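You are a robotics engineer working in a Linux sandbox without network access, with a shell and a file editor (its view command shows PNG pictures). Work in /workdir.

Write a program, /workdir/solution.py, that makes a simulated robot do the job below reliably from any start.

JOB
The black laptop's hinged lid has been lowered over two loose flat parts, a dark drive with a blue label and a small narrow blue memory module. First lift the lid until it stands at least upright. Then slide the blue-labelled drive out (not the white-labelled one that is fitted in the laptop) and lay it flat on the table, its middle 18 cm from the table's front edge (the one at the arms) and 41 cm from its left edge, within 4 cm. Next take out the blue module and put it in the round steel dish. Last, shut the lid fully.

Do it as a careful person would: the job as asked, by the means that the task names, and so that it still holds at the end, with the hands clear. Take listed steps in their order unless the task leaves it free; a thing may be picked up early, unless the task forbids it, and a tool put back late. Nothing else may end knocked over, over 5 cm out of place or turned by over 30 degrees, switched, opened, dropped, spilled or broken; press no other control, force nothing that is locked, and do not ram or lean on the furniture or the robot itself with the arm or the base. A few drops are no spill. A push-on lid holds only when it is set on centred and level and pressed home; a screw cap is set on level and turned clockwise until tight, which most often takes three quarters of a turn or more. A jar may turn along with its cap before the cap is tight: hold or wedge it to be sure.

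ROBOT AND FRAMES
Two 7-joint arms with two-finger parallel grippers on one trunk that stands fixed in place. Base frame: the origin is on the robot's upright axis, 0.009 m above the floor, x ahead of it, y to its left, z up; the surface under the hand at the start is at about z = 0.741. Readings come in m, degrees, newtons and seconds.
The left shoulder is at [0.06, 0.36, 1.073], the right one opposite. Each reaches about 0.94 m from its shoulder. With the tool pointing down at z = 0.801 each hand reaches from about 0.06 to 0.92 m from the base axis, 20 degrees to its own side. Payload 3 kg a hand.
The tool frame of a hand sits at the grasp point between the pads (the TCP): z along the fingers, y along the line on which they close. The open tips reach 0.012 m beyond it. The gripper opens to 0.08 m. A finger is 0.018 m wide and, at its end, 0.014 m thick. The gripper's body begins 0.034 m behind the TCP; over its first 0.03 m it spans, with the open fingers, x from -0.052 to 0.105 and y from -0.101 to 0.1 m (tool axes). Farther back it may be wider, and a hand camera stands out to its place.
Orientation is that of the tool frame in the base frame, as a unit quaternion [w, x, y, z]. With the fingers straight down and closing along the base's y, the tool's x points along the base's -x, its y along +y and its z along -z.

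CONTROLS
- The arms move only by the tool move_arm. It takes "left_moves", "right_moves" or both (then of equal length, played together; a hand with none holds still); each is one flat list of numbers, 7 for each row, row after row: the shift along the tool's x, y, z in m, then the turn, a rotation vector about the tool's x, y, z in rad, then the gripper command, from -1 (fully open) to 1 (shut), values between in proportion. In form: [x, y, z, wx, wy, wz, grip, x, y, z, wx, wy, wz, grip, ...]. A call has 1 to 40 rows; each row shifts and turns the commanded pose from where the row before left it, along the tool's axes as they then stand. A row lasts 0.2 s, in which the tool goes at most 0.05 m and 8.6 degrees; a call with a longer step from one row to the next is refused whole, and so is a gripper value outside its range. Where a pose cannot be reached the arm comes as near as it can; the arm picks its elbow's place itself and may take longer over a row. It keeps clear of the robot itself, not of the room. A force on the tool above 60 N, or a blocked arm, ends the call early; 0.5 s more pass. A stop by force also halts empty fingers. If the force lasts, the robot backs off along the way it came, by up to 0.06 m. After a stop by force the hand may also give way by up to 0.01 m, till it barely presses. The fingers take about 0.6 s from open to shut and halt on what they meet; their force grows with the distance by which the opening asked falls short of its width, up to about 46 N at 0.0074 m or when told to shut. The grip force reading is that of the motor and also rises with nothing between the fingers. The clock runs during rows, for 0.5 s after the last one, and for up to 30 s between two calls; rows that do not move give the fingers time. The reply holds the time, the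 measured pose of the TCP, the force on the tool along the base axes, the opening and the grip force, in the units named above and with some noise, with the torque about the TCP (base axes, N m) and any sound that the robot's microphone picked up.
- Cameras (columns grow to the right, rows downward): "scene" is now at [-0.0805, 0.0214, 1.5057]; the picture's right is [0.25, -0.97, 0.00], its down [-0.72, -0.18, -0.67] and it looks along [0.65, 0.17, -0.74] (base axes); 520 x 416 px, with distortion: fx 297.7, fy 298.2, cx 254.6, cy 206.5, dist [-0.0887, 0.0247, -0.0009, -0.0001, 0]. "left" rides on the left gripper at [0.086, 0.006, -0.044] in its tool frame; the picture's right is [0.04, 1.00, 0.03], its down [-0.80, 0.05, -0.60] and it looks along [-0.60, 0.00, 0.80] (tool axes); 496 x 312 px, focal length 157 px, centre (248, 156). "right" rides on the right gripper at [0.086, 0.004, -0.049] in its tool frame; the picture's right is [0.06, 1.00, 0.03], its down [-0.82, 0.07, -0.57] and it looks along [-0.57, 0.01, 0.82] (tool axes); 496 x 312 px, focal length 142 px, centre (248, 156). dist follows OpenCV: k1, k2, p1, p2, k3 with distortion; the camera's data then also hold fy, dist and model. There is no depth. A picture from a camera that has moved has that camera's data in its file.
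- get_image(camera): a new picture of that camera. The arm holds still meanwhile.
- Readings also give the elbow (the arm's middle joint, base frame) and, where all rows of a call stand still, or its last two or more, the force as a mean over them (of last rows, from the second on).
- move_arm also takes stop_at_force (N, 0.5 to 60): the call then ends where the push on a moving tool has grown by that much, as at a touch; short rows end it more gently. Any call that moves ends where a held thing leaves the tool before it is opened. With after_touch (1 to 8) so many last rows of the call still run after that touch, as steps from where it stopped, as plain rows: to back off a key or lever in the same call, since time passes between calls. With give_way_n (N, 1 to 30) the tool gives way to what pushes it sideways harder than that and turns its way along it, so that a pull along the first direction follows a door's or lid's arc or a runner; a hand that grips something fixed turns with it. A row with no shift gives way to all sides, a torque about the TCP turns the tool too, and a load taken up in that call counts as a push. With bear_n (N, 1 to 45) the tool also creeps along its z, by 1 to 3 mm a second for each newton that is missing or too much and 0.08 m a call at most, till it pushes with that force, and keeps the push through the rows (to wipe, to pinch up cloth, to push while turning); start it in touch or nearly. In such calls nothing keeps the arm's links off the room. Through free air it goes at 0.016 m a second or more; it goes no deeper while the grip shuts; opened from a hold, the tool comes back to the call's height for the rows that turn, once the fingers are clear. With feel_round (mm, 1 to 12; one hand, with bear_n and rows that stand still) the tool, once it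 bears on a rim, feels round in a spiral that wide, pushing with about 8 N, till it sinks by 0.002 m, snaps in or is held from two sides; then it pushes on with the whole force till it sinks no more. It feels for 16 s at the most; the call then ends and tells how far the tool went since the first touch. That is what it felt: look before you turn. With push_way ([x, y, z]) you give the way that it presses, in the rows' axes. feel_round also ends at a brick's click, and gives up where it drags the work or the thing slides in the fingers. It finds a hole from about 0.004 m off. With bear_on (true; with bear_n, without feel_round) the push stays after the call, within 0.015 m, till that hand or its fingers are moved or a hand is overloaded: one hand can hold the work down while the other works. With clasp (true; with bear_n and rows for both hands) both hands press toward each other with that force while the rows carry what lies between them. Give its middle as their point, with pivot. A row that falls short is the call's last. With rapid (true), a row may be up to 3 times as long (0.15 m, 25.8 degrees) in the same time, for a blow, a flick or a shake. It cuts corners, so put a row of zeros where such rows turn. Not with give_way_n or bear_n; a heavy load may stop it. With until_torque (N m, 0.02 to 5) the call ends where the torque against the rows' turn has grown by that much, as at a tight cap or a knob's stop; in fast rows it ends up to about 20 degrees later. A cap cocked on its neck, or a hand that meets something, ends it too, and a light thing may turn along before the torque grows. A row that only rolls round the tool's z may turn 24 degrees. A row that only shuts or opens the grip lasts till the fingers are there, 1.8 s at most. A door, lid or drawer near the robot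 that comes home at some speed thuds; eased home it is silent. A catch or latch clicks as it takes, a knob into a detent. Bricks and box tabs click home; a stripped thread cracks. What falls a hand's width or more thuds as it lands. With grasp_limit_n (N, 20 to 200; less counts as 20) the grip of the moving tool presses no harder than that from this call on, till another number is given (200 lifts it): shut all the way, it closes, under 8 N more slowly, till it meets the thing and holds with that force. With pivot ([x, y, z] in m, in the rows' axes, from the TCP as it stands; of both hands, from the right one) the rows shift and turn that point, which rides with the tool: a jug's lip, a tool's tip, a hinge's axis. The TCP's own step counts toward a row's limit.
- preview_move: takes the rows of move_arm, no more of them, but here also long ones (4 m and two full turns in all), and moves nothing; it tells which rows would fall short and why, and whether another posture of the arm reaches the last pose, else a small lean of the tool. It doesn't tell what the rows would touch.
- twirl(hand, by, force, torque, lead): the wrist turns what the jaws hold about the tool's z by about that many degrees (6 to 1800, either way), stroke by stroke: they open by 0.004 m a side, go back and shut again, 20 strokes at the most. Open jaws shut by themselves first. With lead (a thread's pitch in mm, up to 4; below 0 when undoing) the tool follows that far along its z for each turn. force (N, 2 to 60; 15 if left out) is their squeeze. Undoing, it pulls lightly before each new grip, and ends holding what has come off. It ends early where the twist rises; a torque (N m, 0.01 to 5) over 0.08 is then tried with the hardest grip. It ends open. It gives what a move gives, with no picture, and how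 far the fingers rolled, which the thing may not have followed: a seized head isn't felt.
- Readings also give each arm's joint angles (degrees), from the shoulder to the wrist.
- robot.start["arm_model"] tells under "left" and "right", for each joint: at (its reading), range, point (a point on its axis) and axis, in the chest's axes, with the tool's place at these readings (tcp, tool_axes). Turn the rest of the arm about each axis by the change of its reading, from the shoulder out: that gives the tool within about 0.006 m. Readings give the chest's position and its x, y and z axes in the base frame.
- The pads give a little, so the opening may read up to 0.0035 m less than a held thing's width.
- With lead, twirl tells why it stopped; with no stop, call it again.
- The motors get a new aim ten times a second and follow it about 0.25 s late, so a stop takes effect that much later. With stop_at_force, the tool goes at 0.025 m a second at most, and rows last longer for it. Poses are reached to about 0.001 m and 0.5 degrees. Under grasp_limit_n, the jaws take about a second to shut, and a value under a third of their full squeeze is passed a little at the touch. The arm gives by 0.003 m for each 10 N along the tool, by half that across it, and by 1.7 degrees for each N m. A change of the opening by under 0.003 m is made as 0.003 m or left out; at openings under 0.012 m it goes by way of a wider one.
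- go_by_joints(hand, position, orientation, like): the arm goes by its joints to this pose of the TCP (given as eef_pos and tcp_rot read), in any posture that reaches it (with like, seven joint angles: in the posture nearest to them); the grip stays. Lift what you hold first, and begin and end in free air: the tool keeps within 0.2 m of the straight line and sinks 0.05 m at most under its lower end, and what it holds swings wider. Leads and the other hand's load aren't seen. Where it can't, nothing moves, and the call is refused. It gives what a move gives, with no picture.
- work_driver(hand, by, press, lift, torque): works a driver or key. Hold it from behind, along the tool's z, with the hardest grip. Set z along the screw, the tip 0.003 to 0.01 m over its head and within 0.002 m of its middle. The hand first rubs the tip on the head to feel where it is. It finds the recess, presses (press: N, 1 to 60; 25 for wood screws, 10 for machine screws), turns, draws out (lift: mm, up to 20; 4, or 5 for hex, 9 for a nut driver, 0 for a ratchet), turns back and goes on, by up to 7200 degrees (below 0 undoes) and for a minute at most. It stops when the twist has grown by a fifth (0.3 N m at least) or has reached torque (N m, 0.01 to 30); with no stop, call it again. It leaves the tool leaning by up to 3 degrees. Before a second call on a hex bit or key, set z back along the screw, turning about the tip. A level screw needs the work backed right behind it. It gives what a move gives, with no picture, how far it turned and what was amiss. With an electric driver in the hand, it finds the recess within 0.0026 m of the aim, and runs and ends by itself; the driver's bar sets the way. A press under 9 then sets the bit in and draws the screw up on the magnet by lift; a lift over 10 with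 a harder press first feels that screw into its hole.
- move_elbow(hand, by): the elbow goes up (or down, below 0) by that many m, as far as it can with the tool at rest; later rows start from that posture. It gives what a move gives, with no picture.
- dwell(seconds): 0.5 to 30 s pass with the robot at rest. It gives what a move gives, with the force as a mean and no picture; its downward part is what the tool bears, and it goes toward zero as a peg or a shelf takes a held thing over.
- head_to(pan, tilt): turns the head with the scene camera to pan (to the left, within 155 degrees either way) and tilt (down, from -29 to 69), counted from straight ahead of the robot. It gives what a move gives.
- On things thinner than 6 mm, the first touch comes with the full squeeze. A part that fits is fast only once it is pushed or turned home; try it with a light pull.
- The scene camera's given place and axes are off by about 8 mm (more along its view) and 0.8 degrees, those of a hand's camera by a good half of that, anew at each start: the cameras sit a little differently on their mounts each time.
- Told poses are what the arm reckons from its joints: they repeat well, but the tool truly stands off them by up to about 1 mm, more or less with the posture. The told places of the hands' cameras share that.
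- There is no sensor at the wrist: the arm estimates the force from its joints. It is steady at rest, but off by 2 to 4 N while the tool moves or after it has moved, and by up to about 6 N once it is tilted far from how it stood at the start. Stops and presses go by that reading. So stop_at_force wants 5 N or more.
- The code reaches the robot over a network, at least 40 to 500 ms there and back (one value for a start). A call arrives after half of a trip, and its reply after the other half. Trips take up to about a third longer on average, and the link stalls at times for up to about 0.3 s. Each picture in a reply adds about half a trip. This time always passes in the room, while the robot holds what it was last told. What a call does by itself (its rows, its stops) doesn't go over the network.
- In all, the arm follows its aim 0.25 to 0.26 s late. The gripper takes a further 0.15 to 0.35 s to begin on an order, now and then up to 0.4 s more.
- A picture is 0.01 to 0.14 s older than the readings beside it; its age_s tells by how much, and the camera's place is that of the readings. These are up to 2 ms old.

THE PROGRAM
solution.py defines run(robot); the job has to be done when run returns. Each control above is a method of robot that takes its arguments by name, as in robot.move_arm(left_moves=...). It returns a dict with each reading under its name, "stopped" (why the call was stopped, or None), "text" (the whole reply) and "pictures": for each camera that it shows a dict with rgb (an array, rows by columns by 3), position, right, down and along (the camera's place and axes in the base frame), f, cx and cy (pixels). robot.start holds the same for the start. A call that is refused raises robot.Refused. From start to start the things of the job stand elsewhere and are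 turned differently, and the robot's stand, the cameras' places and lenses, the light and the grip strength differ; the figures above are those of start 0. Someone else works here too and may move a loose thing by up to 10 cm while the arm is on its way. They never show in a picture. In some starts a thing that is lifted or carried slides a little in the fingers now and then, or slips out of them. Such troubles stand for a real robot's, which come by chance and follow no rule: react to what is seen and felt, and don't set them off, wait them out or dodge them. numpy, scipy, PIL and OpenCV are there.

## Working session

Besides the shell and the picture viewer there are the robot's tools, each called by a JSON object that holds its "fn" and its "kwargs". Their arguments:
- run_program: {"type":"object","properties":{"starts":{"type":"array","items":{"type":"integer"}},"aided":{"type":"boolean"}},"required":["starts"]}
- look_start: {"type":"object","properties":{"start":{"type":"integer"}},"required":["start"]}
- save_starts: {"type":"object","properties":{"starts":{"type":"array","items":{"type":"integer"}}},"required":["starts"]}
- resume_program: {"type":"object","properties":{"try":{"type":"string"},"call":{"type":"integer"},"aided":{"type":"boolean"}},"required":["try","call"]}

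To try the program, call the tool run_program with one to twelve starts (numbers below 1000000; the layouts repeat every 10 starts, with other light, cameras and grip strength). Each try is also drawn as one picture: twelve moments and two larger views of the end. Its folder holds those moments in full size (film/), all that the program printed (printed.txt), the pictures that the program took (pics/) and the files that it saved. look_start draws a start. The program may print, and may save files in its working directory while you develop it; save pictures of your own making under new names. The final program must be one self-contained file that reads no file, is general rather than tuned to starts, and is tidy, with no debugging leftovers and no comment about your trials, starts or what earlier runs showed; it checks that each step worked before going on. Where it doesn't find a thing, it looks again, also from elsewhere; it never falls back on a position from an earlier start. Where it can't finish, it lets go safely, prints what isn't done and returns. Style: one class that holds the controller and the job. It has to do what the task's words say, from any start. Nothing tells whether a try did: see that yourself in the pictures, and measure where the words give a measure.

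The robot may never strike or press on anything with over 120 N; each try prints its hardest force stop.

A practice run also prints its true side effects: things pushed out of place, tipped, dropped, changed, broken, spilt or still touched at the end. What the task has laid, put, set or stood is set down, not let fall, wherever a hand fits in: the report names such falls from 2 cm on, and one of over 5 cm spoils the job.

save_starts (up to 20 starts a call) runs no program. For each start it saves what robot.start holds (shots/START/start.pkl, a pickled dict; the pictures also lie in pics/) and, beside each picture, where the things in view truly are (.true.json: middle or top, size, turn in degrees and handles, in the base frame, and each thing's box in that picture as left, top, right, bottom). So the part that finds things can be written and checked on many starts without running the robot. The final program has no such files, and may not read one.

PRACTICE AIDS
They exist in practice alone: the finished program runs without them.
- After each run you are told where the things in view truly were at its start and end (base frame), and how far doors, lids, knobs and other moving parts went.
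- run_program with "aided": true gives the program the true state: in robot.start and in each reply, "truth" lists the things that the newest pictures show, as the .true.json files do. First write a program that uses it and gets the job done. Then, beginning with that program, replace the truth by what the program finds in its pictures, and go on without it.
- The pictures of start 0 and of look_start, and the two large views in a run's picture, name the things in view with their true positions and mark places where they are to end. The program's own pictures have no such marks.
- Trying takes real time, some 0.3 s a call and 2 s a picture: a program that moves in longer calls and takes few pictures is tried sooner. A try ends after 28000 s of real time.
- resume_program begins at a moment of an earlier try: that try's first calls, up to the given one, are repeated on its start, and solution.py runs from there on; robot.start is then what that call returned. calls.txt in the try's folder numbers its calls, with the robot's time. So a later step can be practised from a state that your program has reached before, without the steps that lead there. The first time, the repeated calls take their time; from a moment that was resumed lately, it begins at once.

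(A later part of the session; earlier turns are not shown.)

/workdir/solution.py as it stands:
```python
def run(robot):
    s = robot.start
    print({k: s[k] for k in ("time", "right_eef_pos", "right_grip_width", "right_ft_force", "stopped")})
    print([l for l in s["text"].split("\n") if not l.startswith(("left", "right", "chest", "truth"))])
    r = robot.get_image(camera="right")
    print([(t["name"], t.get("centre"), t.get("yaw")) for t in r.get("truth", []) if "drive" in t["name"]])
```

{"fn": "resume_program", "kwargs": {"try": "029_start106", "call": 170, "aided": true}}

```text
start 106: the program ran to its end; ended at 353 s after 1 calls; force stops 0; side effects: solid state drive was let fall 2 cm into its place; picture: runs/031_start106/film.png
truly, at the start (base frame, m): laptop screen lid middle [0.778, 0.025, 0.801], turned to 15.0 degrees (shut 0.0, open 130.0); solid state drive middle [0.773, -0.072, 0.769], turned 144.0 degrees; table front strip top [0.444, -0.391, 0.756], turned -87.0 degrees; steel screw dish middle [0.402, 0.092, 0.767], turned 103.0 degrees; clear purple screwdriver middle [0.631, 0.199, 0.761], turned 34.0 degrees; tweezer leaf middle [0.705, -0.238, 0.761], turned to -0.0 degrees (shut 0.0, open 3.0); steel tweezers middle [0.705, -0.233, 0.756], turned 91.0 degrees; left laptop speaker middle [0.679, 0.054, 0.762], turned -71.0 degrees; right laptop speaker middle [0.712, -0.061, 0.762], turned -71.0 degrees
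truly, at the end (base frame, m): laptop screen lid middle [0.773, 0.025, 0.776], turned to -0.0 degrees (shut 0.0, open 130.0); solid state drive middle [0.528, -0.121, 0.759], turned 83.0 degrees; table front strip top [0.444, -0.391, 0.756], turned -87.0 degrees; blue memory module middle [0.401, 0.09, 0.761], turned -13.0 degrees; steel screw dish middle [0.402, 0.091, 0.767], turned 103.0 degrees; right laptop speaker middle [0.711, -0.061, 0.762], turned -70.0 degrees; tweezer leaf middle [0.705, -0.238, 0.761], turned to -0.0 degrees (shut 0.0, open 3.0); steel tweezers middle [0.705, -0.233, 0.756], turned 91.0 degrees; left laptop speaker middle [0.678, 0.055, 0.762], turned -70.0 degrees; hard drive middle [0.781, -0.062, 0.762], turned -70.0 degrees; long black and orange screwdriver middle [0.836, -0.167, 0.763], turned 5.0 degrees; opened laptop middle [0.773, 0.025, 0.762], turned -70.0 degrees; thick black screwdriver middle [0.833, -0.185, 0.765], turned 9.0 degrees; slim pink screwdriver middle [0.795, -0.219, 0.759], turned -172.0 degrees; clear purple screwdriver middle [0.631, 0.199, 0.761], turned 34.0 degrees; yellow-capped precision screwdriver middle [0.822, -0.259, 0.761], turned -13.0 degrees
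truly, parts that move: laptop screen lid turns from 0 (shut) to 130 (open) degrees: 15 at the start, -0 to 100.7 on the way, -0 at the end; tweezer leaf turns from 0 (shut) to 3 (open) degrees: -0 at the start, -0 to -0 on the way, -0 at the end
{'time': 352.0, 'right_eef_pos': [0.5276, -0.1216, 0.8005], 'right_grip_width': 0.0591, 'right_ft_force': [1.2, -1.0, 0.2], 'stopped': 'stopped in row 3 (right hand): the held thing left the tool; the commanded pose is now the measured one'}
['time: 352.0', 'head pan, tilt: [8.1, 49.9]', 'stopped in row 3 (right hand): the held thing left the tool; the commanded pose is now the measured one']
[('solid state drive', [0.528, -0.121, 0.759], 83.0), ('hard drive', [0.781, -0.062, 0.762], -70.0), ('long black and orange screwdriver', [0.836, -0.167, 0.763], 5.0), ('thick black screwdriver', [0.833, -0.185, 0.765], 9.0), ('slim pink screwdriver', [0.795, -0.219, 0.759], -172.0), ('clear purple screwdriver', [0.631, 0.199, 0.761], 34.0), ('yellow-capped precision screwdriver', [0.822, -0.259, 0.761], -13.0)]
```

```bash
cd /workdir && cp dev/main.py solution.py && cmp solution.py runs/029_start101/solution.py && echo restored
```

```text
restored
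```

{"fn": "run_program", "kwargs": {"starts": [31410,27181,16182,57723,66264,14145,86606,69317,12028,46699], "aided": false}}

```text
start 31410: the program ran to its end; ended at 321 s after 158 calls; force stops 0; side effects: none; picture: runs/032_start31410/film.png
truly, at the start (base frame, m): laptop screen lid middle [0.736, 0.161, 0.787], turned to 15.0 degrees (shut 0.0, open 130.0); solid state drive middle [0.745, 0.078, 0.755], turned 166.0 degrees; table front strip top [0.43, -0.286, 0.741], turned -83.0 degrees; steel screw dish middle [0.31, 0.231, 0.752], turned -64.0 degrees; clear purple screwdriver middle [0.658, 0.37, 0.746], turned 61.0 degrees; tweezer leaf middle [0.63, -0.122, 0.746], turned to -0.0 degrees (shut 0.0, open 3.0); green socket board middle [0.694, 0.295, 0.75], turned -58.0 degrees; steel tweezers middle [0.633, -0.118, 0.742], turned 52.0 degrees
truly, at the end (base frame, m): laptop screen lid middle [0.732, 0.16, 0.762], turned to -0.0 degrees (shut 0.0, open 130.0); solid state drive middle [0.451, 0.019, 0.744], turned -90.0 degrees; table front strip top [0.43, -0.286, 0.741], turned -83.0 degrees; blue memory module middle [0.308, 0.232, 0.746], turned 161.0 degrees; steel screw dish middle [0.311, 0.231, 0.752], turned -63.0 degrees; clear purple screwdriver middle [0.658, 0.37, 0.746], turned 61.0 degrees; old laptop keyboard middle [0.675, -0.446, 0.744], turned -29.0 degrees; laptop top case middle [0.677, -0.439, 0.745], turned -29.0 degrees; keyboard ribbon fold middle [0.703, -0.369, 0.757], turned to -1.6 degrees (shut 0.0, open 80.0); green socket board middle [0.693, 0.295, 0.75], turned -58.0 degrees
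truly, parts that move: laptop screen lid turns from 0 (shut) to 130 (open) degrees: 15 at the start, -0 to 101.1 on the way, -0 at the end; tweezer leaf turns from 0 (shut) to 3 (open) degrees: -0 at the start, -0 to -0 on the way, -0 at the end; keyboard ribbon fold turns from 0 (shut) to 80 (open) degrees: -1.6 at the start, -1.6 to -1.6 on the way, -1.6 at the end; silver foil tape turns from 0 (shut) to 150 (open) degrees: -0 at the start, -0 to -0 on the way, -0 at the end; keyboard ribbon root turns from 0 (shut) to 80 (open) degrees: -1.8 at the start, -1.8 to -1.8 on the way, -1.8 at the end
Done: the drive lies on the table, the module is in the dish and the lid is shut.

start 27181: the program ran to its end; ended at 314 s after 155 calls; force stops 0; side effects: none; picture: runs/032_start27181/film.png
truly, at the start (base frame, m): laptop screen lid middle [0.732, 0.068, 0.794], turned to 15.0 degrees (shut 0.0, open 130.0); solid state drive middle [0.727, -0.006, 0.763], turned -36.0 degrees; table front strip top [0.428, -0.358, 0.749], turned -85.0 degrees; steel screw dish middle [0.326, 0.219, 0.76], turned -105.0 degrees; tweezer leaf middle [0.664, -0.202, 0.754], turned to -0.0 degrees (shut 0.0, open 3.0); steel tweezers middle [0.667, -0.198, 0.749], turned 52.0 degrees; yellow-capped precision screwdriver middle [0.743, -0.227, 0.754], turned 12.0 degrees; clear purple screwdriver middle [0.606, 0.228, 0.754], turned 16.0 degrees; right laptop speaker middle [0.672, -0.023, 0.755], turned -67.0 degrees; long black and orange screwdriver middle [0.812, -0.121, 0.757], turned 7.0 degrees; thick black screwdriver middle [0.81, -0.139, 0.758], turned 11.0 degrees; green socket board middle [0.711, 0.206, 0.758], turned -67.0 degrees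; slim pink screwdriver middle [0.774, -0.175, 0.752], turned -170.0 degrees
truly, at the end (base frame, m): laptop screen lid middle [0.73, 0.067, 0.769], turned to -0.0 degrees (shut 0.0, open 130.0); solid state drive middle [0.463, -0.053, 0.752], turned -88.0 degrees; table front strip top [0.428, -0.358, 0.749], turned -85.0 degrees; blue memory module middle [0.325, 0.22, 0.754], turned -31.0 degrees; steel screw dish middle [0.326, 0.219, 0.76], turned -105.0 degrees; clear purple screwdriver middle [0.606, 0.228, 0.754], turned 16.0 degrees; old laptop keyboard middle [0.664, -0.522, 0.752], turned -62.0 degrees; laptop top case middle [0.669, -0.518, 0.753], turned -62.0 degrees
truly, parts that move: laptop screen lid turns from 0 (shut) to 130 (open) degrees: 15 at the start, -0 to 100.9 on the way, -0 at the end; tweezer leaf turns from 0 (shut) to 3 (open) degrees: -0 at the start, -0 to -0 on the way, -0 at the end; keyboard ribbon fold turns from 0 (shut) to 80 (open) degrees: -1.6 at the start, -1.6 to -1.6 on the way, -1.6 at the end; silver foil tape turns from 0 (shut) to 150 (open) degrees: -0 at the start, -0 to -0 on the way, -0 at the end
Done: the drive lies on the table, the module is in the dish and the lid is shut.

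start 16182: the program ran to its end; ended at 333 s after 175 calls; force stops 0; side effects: none; picture: runs/032_start16182/film.png
truly, at the start (base frame, m): laptop screen lid middle [0.789, -0.01, 0.795], turned to 15.0 degrees (shut 0.0, open 130.0); solid state drive middle [0.769, -0.082, 0.762], turned 87.0 degrees; table front strip top [0.388, -0.373, 0.749], turned -97.0 degrees; steel screw dish middle [0.501, 0.232, 0.76], turned -104.0 degrees; clear purple screwdriver middle [0.771, 0.209, 0.754], turned -9.0 degrees; left laptop speaker middle [0.703, 0.048, 0.756], turned -88.0 degrees; green socket board middle [0.82, 0.126, 0.758], turned -88.0 degrees; memory module middle [0.743, 0.029, 0.757], turned -88.0 degrees
truly, at the end (base frame, m): laptop screen lid middle [0.784, -0.008, 0.77], turned to -0.0 degrees (shut 0.0, open 130.0); solid state drive middle [0.482, -0.08, 0.753], turned 88.0 degrees; table front strip top [0.388, -0.373, 0.749], turned -97.0 degrees; blue memory module middle [0.501, 0.232, 0.754], turned 128.0 degrees; steel screw dish middle [0.502, 0.231, 0.76], turned -104.0 degrees; tweezer leaf middle [0.622, -0.33, 0.754], turned to -0.0 degrees (shut 0.0, open 3.0); steel tweezers middle [0.623, -0.324, 0.75], turned 81.0 degrees; old laptop keyboard middle [0.573, -0.588, 0.752], turned -94.0 degrees; laptop top case middle [0.58, -0.588, 0.753], turned -94.0 degrees; silver foil tape middle [0.604, -0.612, 0.755], turned to -0.0 degrees (shut 0.0, open 150.0); keyboard ribbon root middle [0.644, -0.583, 0.761], turned to -1.8 degrees (shut 0.0, open 80.0); keyboard ribbon fold middle [0.655, -0.582, 0.765], turned to -1.6 degrees (shut 0.0, open 80.0); keyboard ribbon end middle [0.67, -0.581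, 0.771], turned to -0.0 degrees (shut 0.0, open 80.0)
truly, parts that move: laptop screen lid turns from 0 (shut) to 130 (open) degrees: 15 at the start, -0 to 99.6 on the way, -0 at the end; tweezer leaf turns from 0 (shut) to 3 (open) degrees: -0 at the start, -0 to -0 on the way, -0 at the end; silver foil tape turns from 0 (shut) to 150 (open) degrees: -0 at the start, -0 to -0 on the way, -0 at the end; keyboard ribbon fold turns from 0 (shut) to 80 (open) degrees: -1.6 at the start, -1.6 to -1.6 on the way, -1.6 at the end; keyboard ribbon end turns from 0 (shut) to 80 (open) degrees: -0 at the start, -0 to -0 on the way, -0 at the end; keyboard ribbon root turns from 0 (shut) to 80 (open) degrees: -1.8 at the start, -1.8 to -1.8 on the way, -1.8 at the end
Done: the drive lies on the table, the module is in the dish and the lid is shut.

start 57723: the program ran to its end; ended at 320 s after 157 calls; force stops 0; side effects: none; picture: runs/032_start57723/film.png
truly, at the start (base frame, m): laptop screen lid middle [0.778, 0.003, 0.794], turned to 15.0 degrees (shut 0.0, open 130.0); solid state drive middle [0.714, -0.069, 0.762], turned 38.0 degrees; table front strip top [0.4, -0.374, 0.748], turned -93.0 degrees; steel screw dish middle [0.456, 0.103, 0.759], turned -63.0 degrees; tweezer leaf middle [0.626, -0.222, 0.753], turned to -0.0 degrees (shut 0.0, open 3.0); steel tweezers middle [0.626, -0.217, 0.749], turned 88.0 degrees; yellow-capped precision screwdriver middle [0.72, -0.291, 0.753], turned 27.0 degrees; long black and orange screwdriver middle [0.813, -0.192, 0.756], turned -1.0 degrees; thick black screwdriver middle [0.807, -0.209, 0.758], turned 3.0 degrees; right laptop speaker middle [0.674, -0.029, 0.755], turned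 -106.0 degrees; slim pink screwdriver middle [0.767, -0.24, 0.752], turned -178.0 degrees
truly, at the end (base frame, m): laptop screen lid middle [0.775, 0.003, 0.769], turned to -0.0 degrees (shut 0.0, open 130.0); solid state drive middle [0.474, -0.077, 0.751], turned -76.0 degrees; table front strip top [0.4, -0.374, 0.748], turned -93.0 degrees; blue memory module middle [0.455, 0.103, 0.753], turned -177.0 degrees; steel screw dish middle [0.456, 0.103, 0.759], turned -63.0 degrees; old laptop keyboard middle [0.609, -0.575, 0.751], turned -147.0 degrees; tweezer leaf middle [0.626, -0.222, 0.753], turned to -0.0 degrees (shut 0.0, open 3.0); steel tweezers middle [0.626, -0.217, 0.749], turned 88.0 degrees; laptop top case middle [0.613, -0.581, 0.752], turned -147.0 degrees; silver foil tape middle [0.609, -0.614, 0.754], turned to -0.0 degrees (shut 0.0, open 150.0); clear purple screwdriver middle [0.68, 0.202, 0.753], turned 19.0 degrees; yellow-capped precision screwdriver middle [0.72, -0.291, 0.753], turned 27.0 degrees
truly, parts that move: laptop screen lid turns from 0 (shut) to 130 (open) degrees: 15 at the start, -0 to 100.5 on the way, -0 at the end; tweezer leaf turns from 0 (shut) to 3 (open) degrees: -0 at the start, -0 to -0 on the way, -0 at the end; silver foil tape turns from 0 (shut) to 150 (open) degrees: -0 at the start, -0 to -0 on the way, -0 at the end
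Done: the drive lies on the table, the module is in the dish and the lid is shut.

start 66264: the program ran to its end; ended at 293 s after 155 calls; force stops 0; side effects: none; picture: runs/032_start66264/film.png
truly, at the start (base frame, m): laptop screen lid middle [0.739, -0.012, 0.794], turned to 15.0 degrees (shut 0.0, open 130.0); solid state drive middle [0.715, -0.097, 0.762], turned 65.0 degrees; table front strip top [0.396, -0.412, 0.748], turned -91.0 degrees; steel screw dish middle [0.459, 0.146, 0.76], turned -21.0 degrees; clear purple screwdriver middle [0.656, 0.215, 0.754], turned 12.0 degrees; green socket board middle [0.748, 0.128, 0.758], turned -80.0 degrees; left laptop speaker middle [0.646, 0.032, 0.755], turned -80.0 degrees; memory module middle [0.688, 0.02, 0.756], turned -80.0 degrees; opened laptop middle [0.735, -0.012, 0.755], turned -80.0 degrees
truly, at the end (base frame, m): laptop screen lid middle [0.732, -0.014, 0.769], turned to -0.0 degrees (shut 0.0, open 130.0); solid state drive middle [0.46, -0.111, 0.752], turned 89.0 degrees; table front strip top [0.396, -0.412, 0.748], turned -91.0 degrees; blue memory module middle [0.459, 0.147, 0.754], turned 134.0 degrees; steel screw dish middle [0.459, 0.145, 0.76], turned -21.0 degrees; tweezer leaf middle [0.646, -0.28, 0.753], turned to -0.0 degrees (shut 0.0, open 3.0); old laptop keyboard middle [0.615, -0.597, 0.752], turned -81.0 degrees; yellow-capped precision screwdriver middle [0.699, -0.328, 0.754], turned 37.0 degrees; clear purple screwdriver middle [0.656, 0.215, 0.754], turned 12.0 degrees; laptop top case middle [0.622, -0.595, 0.753], turned -81.0 degrees; keyboard ribbon fold middle [0.693, -0.573, 0.765], turned to -1.6 degrees (shut 0.0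, open 80.0)
truly, parts that move: laptop screen lid turns from 0 (shut) to 130 (open) degrees: 15 at the start, -0 to 101.9 on the way, -0 at the end; tweezer leaf turns from 0 (shut) to 3 (open) degrees: -0 at the start, -0 to -0 on the way, -0 at the end; keyboard ribbon fold turns from 0 (shut) to 80 (open) degrees: -1.6 at the start, -1.6 to -1.6 on the way, -1.6 at the end; silver foil tape turns from 0 (shut) to 150 (open) degrees: -0 at the start, -0 to -0 on the way, -0 at the end; keyboard ribbon end turns from 0 (shut) to 80 (open) degrees: -0 at the start, -0 to -0 on the way, -0 at the end
Done: the drive lies on the table, the module is in the dish and the lid is shut.

start 14145: the program ran to its end; ended at 312 s after 176 calls; force stops 0; side effects: none; picture: runs/032_start14145/film.png
truly, at the start (base frame, m): laptop screen lid middle [0.757, 0.078, 0.797], turned to 15.0 degrees (shut 0.0, open 130.0); solid state drive middle [0.746, -0.006, 0.766], turned -105.0 degrees; table front strip top [0.396, -0.324, 0.752], turned -90.0 degrees; steel screw dish middle [0.435, 0.113, 0.763], turned 167.0 degrees; tweezer leaf middle [0.646, -0.176, 0.757], turned to -0.0 degrees (shut 0.0, open 3.0); clear purple screwdriver middle [0.661, 0.292, 0.757], turned -19.0 degrees; steel tweezers middle [0.649, -0.172, 0.752], turned 47.0 degrees; yellow-capped precision screwdriver middle [0.724, -0.23, 0.757], turned 35.0 degrees; thick black screwdriver middle [0.795, -0.141, 0.761], turned 6.0 degrees; long black and orange screwdriver middle [0.799, -0.124, 0.76], turned 2.0 degrees; green socket board middle [0.738, 0.216, 0.761], turned -68.0 degrees; slim pink screwdriver middle [0.756, -0.173, 0.755], turned -176.0 degrees
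truly, at the end (base frame, m): laptop screen lid middle [0.752, 0.077, 0.772], turned to -0.0 degrees (shut 0.0, open 130.0); solid state drive middle [0.446, -0.026, 0.755], turned -97.0 degrees; table front strip top [0.396, -0.324, 0.752], turned -90.0 degrees; blue memory module middle [0.432, 0.112, 0.757], turned -8.0 degrees; steel screw dish middle [0.435, 0.113, 0.763], turned 167.0 degrees; old laptop keyboard middle [0.604, -0.522, 0.755], turned -81.0 degrees; clear purple screwdriver middle [0.661, 0.292, 0.757], turned -19.0 degrees; laptop top case middle [0.611, -0.52, 0.756], turned -81.0 degrees; silver foil tape middle [0.639, -0.538, 0.758], turned to -0.0 degrees (shut 0.0, open 150.0); keyboard ribbon fold middle [0.682, -0.497, 0.768], turned to -1.6 degrees (shut 0.0, open 80.0); keyboard ribbon end middle [0.696, -0.493, 0.773], turned to -0.0 degrees (shut 0.0, open 80.0)
truly, parts that move: laptop screen lid turns from 0 (shut) to 130 (open) degrees: 15 at the start, -0 to 100.8 on the way, -0 at the end; tweezer leaf turns from 0 (shut) to 3 (open) degrees: -0 at the start, -0 to -0 on the way, -0 at the end; silver foil tape turns from 0 (shut) to 150 (open) degrees: -0 at the start, -0 to -0 on the way, -0 at the end; keyboard ribbon root turns from 0 (shut) to 80 (open) degrees: -1.8 at the start, -1.8 to -1.8 on the way, -1.8 at the end; keyboard ribbon fold turns from 0 (shut) to 80 (open) degrees: -1.6 at the start, -1.6 to -1.6 on the way, -1.6 at the end; keyboard ribbon end turns from 0 (shut) to 80 (open) degrees: -0 at the start, -0 to -0 on the way, -0 at the end
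Done: the drive lies on the table, the module is in the dish and the lid is shut.

start 86606: the program ran to its end; ended at 319 s after 165 calls; force stops 0; side effects: none; picture: runs/032_start86606/film.png
truly, at the start (base frame, m): laptop screen lid middle [0.778, 0.025, 0.801], turned to 15.0 degrees (shut 0.0, open 130.0); solid state drive middle [0.773, -0.072, 0.769], turned 144.0 degrees; table front strip top [0.444, -0.391, 0.756], turned -87.0 degrees; steel screw dish middle [0.402, 0.092, 0.767], turned 103.0 degrees; clear purple screwdriver middle [0.631, 0.199, 0.761], turned 34.0 degrees; tweezer leaf middle [0.705, -0.238, 0.761], turned to -0.0 degrees (shut 0.0, open 3.0); steel tweezers middle [0.705, -0.233, 0.756], turned 91.0 degrees; yellow-capped precision screwdriver middle [0.822, -0.259, 0.761], turned -13.0 degrees; long black and orange screwdriver middle [0.836, -0.167, 0.763], turned 5.0 degrees; thick black screwdriver middle [0.833, -0.185, 0.765], turned 9.0 degrees
truly, at the end (base frame, m): laptop screen lid middle [0.773, 0.025, 0.776], turned to -0.0 degrees (shut 0.0, open 130.0); solid state drive middle [0.487, -0.089, 0.759], turned 85.0 degrees; table front strip top [0.444, -0.391, 0.756], turned -87.0 degrees; blue memory module middle [0.401, 0.091, 0.761], turned -11.0 degrees; steel screw dish middle [0.403, 0.091, 0.767], turned 103.0 degrees; clear purple screwdriver middle [0.631, 0.199, 0.761], turned 34.0 degrees; old laptop keyboard middle [0.681, -0.566, 0.759], turned -122.0 degrees
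truly, parts that move: laptop screen lid turns from 0 (shut) to 130 (open) degrees: 15 at the start, -0 to 98.7 on the way, -0 at the end; tweezer leaf turns from 0 (shut) to 3 (open) degrees: -0 at the start, -0 to -0 on the way, -0 at the end
Done: the drive lies on the table, the module is in the dish and the lid is shut.

start 69317: the program ran to its end; ended at 327 s after 169 calls; force stops 0; side effects: none; picture: runs/032_start69317/film.png
truly, at the start (base frame, m): laptop screen lid middle [0.785, 0.051, 0.795], turned to 15.0 degrees (shut 0.0, open 130.0); solid state drive middle [0.761, -0.022, 0.762], turned -167.0 degrees; table front strip top [0.434, -0.339, 0.749], turned -90.0 degrees; steel screw dish middle [0.486, 0.148, 0.76], turned 171.0 degrees; clear purple screwdriver middle [0.675, 0.286, 0.754], turned 12.0 degrees; tweezer leaf middle [0.643, -0.182, 0.754], turned to -0.0 degrees (shut 0.0, open 3.0); steel tweezers middle [0.647, -0.178, 0.75], turned 44.0 degrees; left laptop speaker middle [0.702, 0.112, 0.756], turned -91.0 degrees
truly, at the end (base frame, m): laptop screen lid middle [0.78, 0.054, 0.77], turned to -0.0 degrees (shut 0.0, open 130.0); solid state drive middle [0.485, -0.043, 0.752], turned 94.0 degrees; table front strip top [0.434, -0.339, 0.749], turned -90.0 degrees; blue memory module middle [0.485, 0.148, 0.754], turned -7.0 degrees; steel screw dish middle [0.486, 0.148, 0.76], turned 171.0 degrees; old laptop keyboard middle [0.647, -0.522, 0.752], turned -66.0 degrees; clear purple screwdriver middle [0.675, 0.286, 0.754], turned 12.0 degrees; laptop top case middle [0.653, -0.518, 0.753], turned -66.0 degrees; silver foil tape middle [0.685, -0.528, 0.755], turned to -0.0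 degrees (shut 0.0, open 150.0); keyboard ribbon fold middle [0.716, -0.478, 0.765], turned to -1.6 degrees (shut 0.0, open 80.0); keyboard ribbon end middle [0.729, -0.47, 0.771], turned to -0.0 degrees (shut 0.0, open 80.0)
truly, parts that move: laptop screen lid turns from 0 (shut) to 130 (open) degrees: 15 at the start, -0 to 102 on the way, -0 at the end; tweezer leaf turns from 0 (shut) to 3 (open) degrees: -0 at the start, -0 to -0 on the way, -0 at the end; silver foil tape turns from 0 (shut) to 150 (open) degrees: -0 at the start, -0 to -0 on the way, -0 at the end; keyboard ribbon fold turns from 0 (shut) to 80 (open) degrees: -1.6 at the start, -1.6 to -1.6 on the way, -1.6 at the end; keyboard ribbon end turns from 0 (shut) to 80 (open) degrees: -0 at the start, -0 to -0 on the way, -0 at the end
Done: the drive lies on the table, the module is in the dish and the lid is shut.

start 12028: the program ran to its end; ended at 299 s after 163 calls; force stops 0; side effects: none; picture: runs/032_start12028/film.png
truly, at the start (base frame, m): laptop screen lid middle [0.772, 0.025, 0.792], turned to 15.0 degrees (shut 0.0, open 130.0); solid state drive middle [0.728, -0.052, 0.76], turned -77.0 degrees; table front strip top [0.444, -0.38, 0.746], turned -88.0 degrees; steel screw dish middle [0.466, 0.23, 0.758], turned 151.0 degrees; clear purple screwdriver middle [0.658, 0.225, 0.751], turned 6.0 degrees; tweezer leaf middle [0.676, -0.224, 0.751], turned to -0.0 degrees (shut 0.0, open 3.0); steel tweezers middle [0.68, -0.22, 0.747], turned 46.0 degrees; right laptop speaker middle [0.682, -0.036, 0.753], turned -89.0 degrees; left laptop speaker middle [0.687, 0.084, 0.753], turned -89.0 degrees
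truly, at the end (base frame, m): laptop screen lid middle [0.768, 0.027, 0.767], turned to -0.0 degrees (shut 0.0, open 130.0); solid state drive middle [0.49, -0.078, 0.75], turned -79.0 degrees; table front strip top [0.444, -0.38, 0.746], turned -88.0 degrees; blue memory module middle [0.466, 0.231, 0.752], turned 140.0 degrees; steel screw dish middle [0.466, 0.23, 0.758], turned 151.0 degrees; old laptop keyboard middle [0.652, -0.553, 0.749], turned -115.0 degrees; clear purple screwdriver middle [0.658, 0.225, 0.751], turned 6.0 degrees; laptop top case middle [0.659, -0.555, 0.751], turned -115.0 degrees; tweezer leaf middle [0.676, -0.224, 0.751], turned to -0.0 degrees (shut 0.0, open 3.0)
truly, parts that move: laptop screen lid turns from 0 (shut) to 130 (open) degrees: 15 at the start, -0 to 99.7 on the way, -0 at the end; tweezer leaf turns from 0 (shut) to 3 (open) degrees: -0 at the start, -0 to -0 on the way, -0 at the end; silver foil tape turns from 0 (shut) to 150 (open) degrees: -0 at the start, -0 to -0 on the way, -0 at the end
Done: the drive lies on the table, the module is in the dish and the lid is shut.

start 46699: the program ran to its end; ended at 309 s after 171 calls; force stops 0; side effects: solid state drive was let fall 3 cm into its place; picture: runs/032_start46699/film.png
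truly, at the start (base frame, m): laptop screen lid middle [0.799, -0.05, 0.788], turned to 15.0 degrees (shut 0.0, open 130.0); solid state drive middle [0.774, -0.126, 0.757], turned -129.0 degrees; table front strip top [0.403, -0.416, 0.743], turned -97.0 degrees; steel screw dish middle [0.502, 0.139, 0.754], turned 114.0 degrees; tweezer leaf middle [0.665, -0.311, 0.748], turned to -0.0 degrees (shut 0.0, open 3.0); steel tweezers middle [0.669, -0.308, 0.743], turned 40.0 degrees; yellow-capped precision screwdriver middle [0.751, -0.334, 0.748], turned -1.0 degrees; long black and orange screwdriver middle [0.826, -0.262, 0.751], turned -5.0 degrees; thick black screwdriver middle [0.82, -0.279, 0.752], turned -1.0 degrees; slim pink screwdriver middle [0.778, -0.306, 0.746], turned 178.0 degrees; right laptop speaker middle [0.719, -0.124, 0.749], turned -81.0 degrees; hard drive middle [0.787, -0.138, 0.749], turned -81.0 degrees; keyboard ribbon end middle [0.667, -0.552, 0.764], turned to -0.0 degrees (shut 0.0, open 80.0)
truly, at the end (base frame, m): laptop screen lid middle [0.795, -0.049, 0.763], turned to -0.0 degrees (shut 0.0, open 130.0); solid state drive middle [0.496, -0.123, 0.746], turned -95.0 degrees; table front strip top [0.403, -0.416, 0.743], turned -97.0 degrees; blue memory module middle [0.502, 0.141, 0.748], turned 139.0 degrees; steel screw dish middle [0.502, 0.139, 0.754], turned 114.0 degrees; tweezer leaf middle [0.665, -0.311, 0.748], turned to -0.0 degrees (shut 0.0, open 3.0); keyboard ribbon fold middle [0.656, -0.563, 0.759], turned to -1.6 degrees (shut 0.0, open 80.0); old laptop keyboard middle [0.599, -0.621, 0.746], turned -53.0 degrees; laptop top case middle [0.604, -0.616, 0.747], turned -53.0 degrees
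truly, parts that move: laptop screen lid turns from 0 (shut) to 130 (open) degrees: 15 at the start, -0 to 101.4 on the way, -0 at the end; tweezer leaf turns from 0 (shut) to 3 (open) degrees: -0 at the start, -0 to -0 on the way, -0 at the end; keyboard ribbon end turns from 0 (shut) to 80 (open) degrees: -0 at the start, -0 to -0 on the way, -0 at the end; keyboard ribbon fold turns from 0 (shut) to 80 (open) degrees: -1.6 at the start, -1.6 to -1.6 on the way, -1.6 at the end; silver foil tape turns from 0 (shut) to 150 (open) degrees: -0 at the start, -0 to -0 on the way, -0 at the end
Done: the drive lies on the table, the module is in the dish and the lid is shut.
```

```bash
cd /workdir && for r in runs/032_*; do echo "$r pics $(ls $r/pics/*.png | wc -l)"; done
```

```text
runs/032_start12028 pics 27
runs/032_start14145 pics 29
runs/032_start16182 pics 31
runs/032_start27181 pics 27
runs/032_start31410 pics 27
runs/032_start46699 pics 29
runs/032_start57723 pics 27
runs/032_start66264 pics 27
runs/032_start69317 pics 29
runs/032_start86606 pics 27
```

```bash
cd /workdir && cmp solution.py dev/main.py && echo same && wc -l solution.py && ls runs | tail -25 && for s in 14145 16182 69317 46699; do echo == $s; cat runs/032_start$s/printed.txt; ls runs/032_start$s runs/032_start$s/pics | tr '\n' ' '; echo; done; cat dev/mo.py
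```

```text
same
1095 solution.py
028_start94
028_start95
028_start96
029_start100
029_start101
029_start102
029_start103
029_start104
029_start105
029_start106
029_start107
029_start108
029_start109
030_start106
031_start106
032_start12028
032_start14145
032_start16182
032_start27181
032_start31410
032_start46699
032_start57723
032_start66264
032_start69317
032_start86606
== 14145
Done: the drive lies on the table, the module is in the dish and the lid is shut.
runs/032_start14145: calls.txt film film.png pics printed.txt solution.py  runs/032_start14145/pics: 000_left.json 000_left.png 000_right.json 000_right.png 000_scene.json 000_scene.png 005_scene.json 005_scene.png 013_right.json 013_right.png 018_left.json 018_left.png 021_left.json 021_left.png 023_left.json 023_left.png 027_right.json 027_right.png 062_left.json 062_left.png 065_left.json 065_left.png 072_right.json 072_right.png 083_right.json 083_right.png 087_right.json 087_right.png 096_right.json 096_right.png 104_right.json 104_right.png 108_right.json 108_right.png 111_left.json 111_left.png 116_left.json 116_left.png 125_left.json 125_left.png 134_left.json 134_left.png 137_left.json 137_left.png 139_left.json 139_left.png 143_right.json 143_right.png 171_right.json 171_right.png 195_left.json 195_left.png 203_left.json 203_left.png 207_right.json 207_right.png 210_left.json 210_left.png 
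== 16182
Done: the drive lies on the table, the module is in the dish and the lid is shut.
runs/032_start16182: calls.txt film film.png pics printed.txt solution.py  runs/032_start16182/pics: 000_left.json 000_left.png 000_right.json 000_right.png 000_scene.json 000_scene.png 005_scene.json 005_scene.png 013_right.json 013_right.png 019_left.json 019_left.png 021_left.json 021_left.png 023_left.json 023_left.png 027_right.json 027_right.png 031_left.json 031_left.png 068_left.json 068_left.png 072_right.json 072_right.png 076_right.json 076_right.png 085_right.json 085_right.png 094_right.json 094_right.png 097_right.json 097_right.png 101_left.json 101_left.png 103_left.json 103_left.png 109_right.json 109_right.png 112_right.json 112_right.png 118_left.json 118_left.png 128_left.json 128_left.png 136_left.json 136_left.png 139_left.json 139_left.png 141_left.json 141_left.png 145_right.json 145_right.png 172_right.json 172_right.png 195_left.json 195_left.png 203_left.json 203_left.png 207_right.json 207_right.png 210_left.json 210_left.png 
== 69317
Done: the drive lies on the table, the module is in the dish and the lid is shut.
runs/032_start69317: calls.txt film film.png pics printed.txt solution.py  runs/032_start69317/pics: 000_left.json 000_left.png 000_right.json 000_right.png 000_scene.json 000_scene.png 005_scene.json 005_scene.png 013_right.json 013_right.png 019_left.json 019_left.png 021_left.json 021_left.png 024_left.json 024_left.png 028_right.json 028_right.png 061_left.json 061_left.png 064_left.json 064_left.png 071_right.json 071_right.png 082_right.json 082_right.png 086_right.json 086_right.png 095_right.json 095_right.png 103_right.json 103_right.png 107_right.json 107_right.png 110_left.json 110_left.png 115_left.json 115_left.png 125_left.json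 125_left.png 133_left.json 133_left.png 136_left.json 136_left.png 138_left.json 138_left.png 142_right.json 142_right.png 167_right.json 167_right.png 188_left.json 188_left.png 196_left.json 196_left.png 200_right.json 200_right.png 203_left.json 203_left.png 
== 46699
Done: the drive lies on the table, the module is in the dish and the lid is shut.
runs/032_start46699: calls.txt film film.png pics printed.txt solution.py  runs/032_start46699/pics: 000_left.json 000_left.png 000_right.json 000_right.png 000_scene.json 000_scene.png 005_scene.json 005_scene.png 013_right.json 013_right.png 018_left.json 018_left.png 021_left.json 021_left.png 023_left.json 023_left.png 027_right.json 027_right.png 061_left.json 061_left.png 065_right.json 065_right.png 070_right.json 070_right.png 079_right.json 079_right.png 086_right.json 086_right.png 089_right.json 089_right.png 091_right.json 091_right.png 098_left.json 098_left.png 109_left.json 109_left.png 115_left.json 115_left.png 124_left.json 124_left.png 132_left.json 132_left.png 135_left.json 135_left.png 138_left.json 138_left.png 141_right.json 141_right.png 167_right.json 167_right.png 189_left.json 189_left.png 197_left.json 197_left.png 201_right.json 201_right.png 204_left.json 204_left.png 
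import sys,glob,cv2,numpy as np,os
out,first=sys.argv[1],int(sys.argv[2]); R=[]
for r in sys.argv[3:]:
    T=[]
    for f in sorted(glob.glob(r+'/pics/*.png'))[first:]:
        im=cv2.resize(cv2.imread(f),(248,156),interpolation=cv2.INTER_AREA)
        im=(255*(im/255.)**0.75).astype('uint8')
        cv2.putText(im,r[-3:]+' '+os.path.basename(f)[:-4],(2,12),0,0.42,(0,255,255),1); T.append(im)
    while len(T)%7: T.append(0*T[0])
    R+=[np.hstack(T[i:i+7]) for i in range(0,len(T),7)]
cv2.imwrite(out,np.vstack(R))
```

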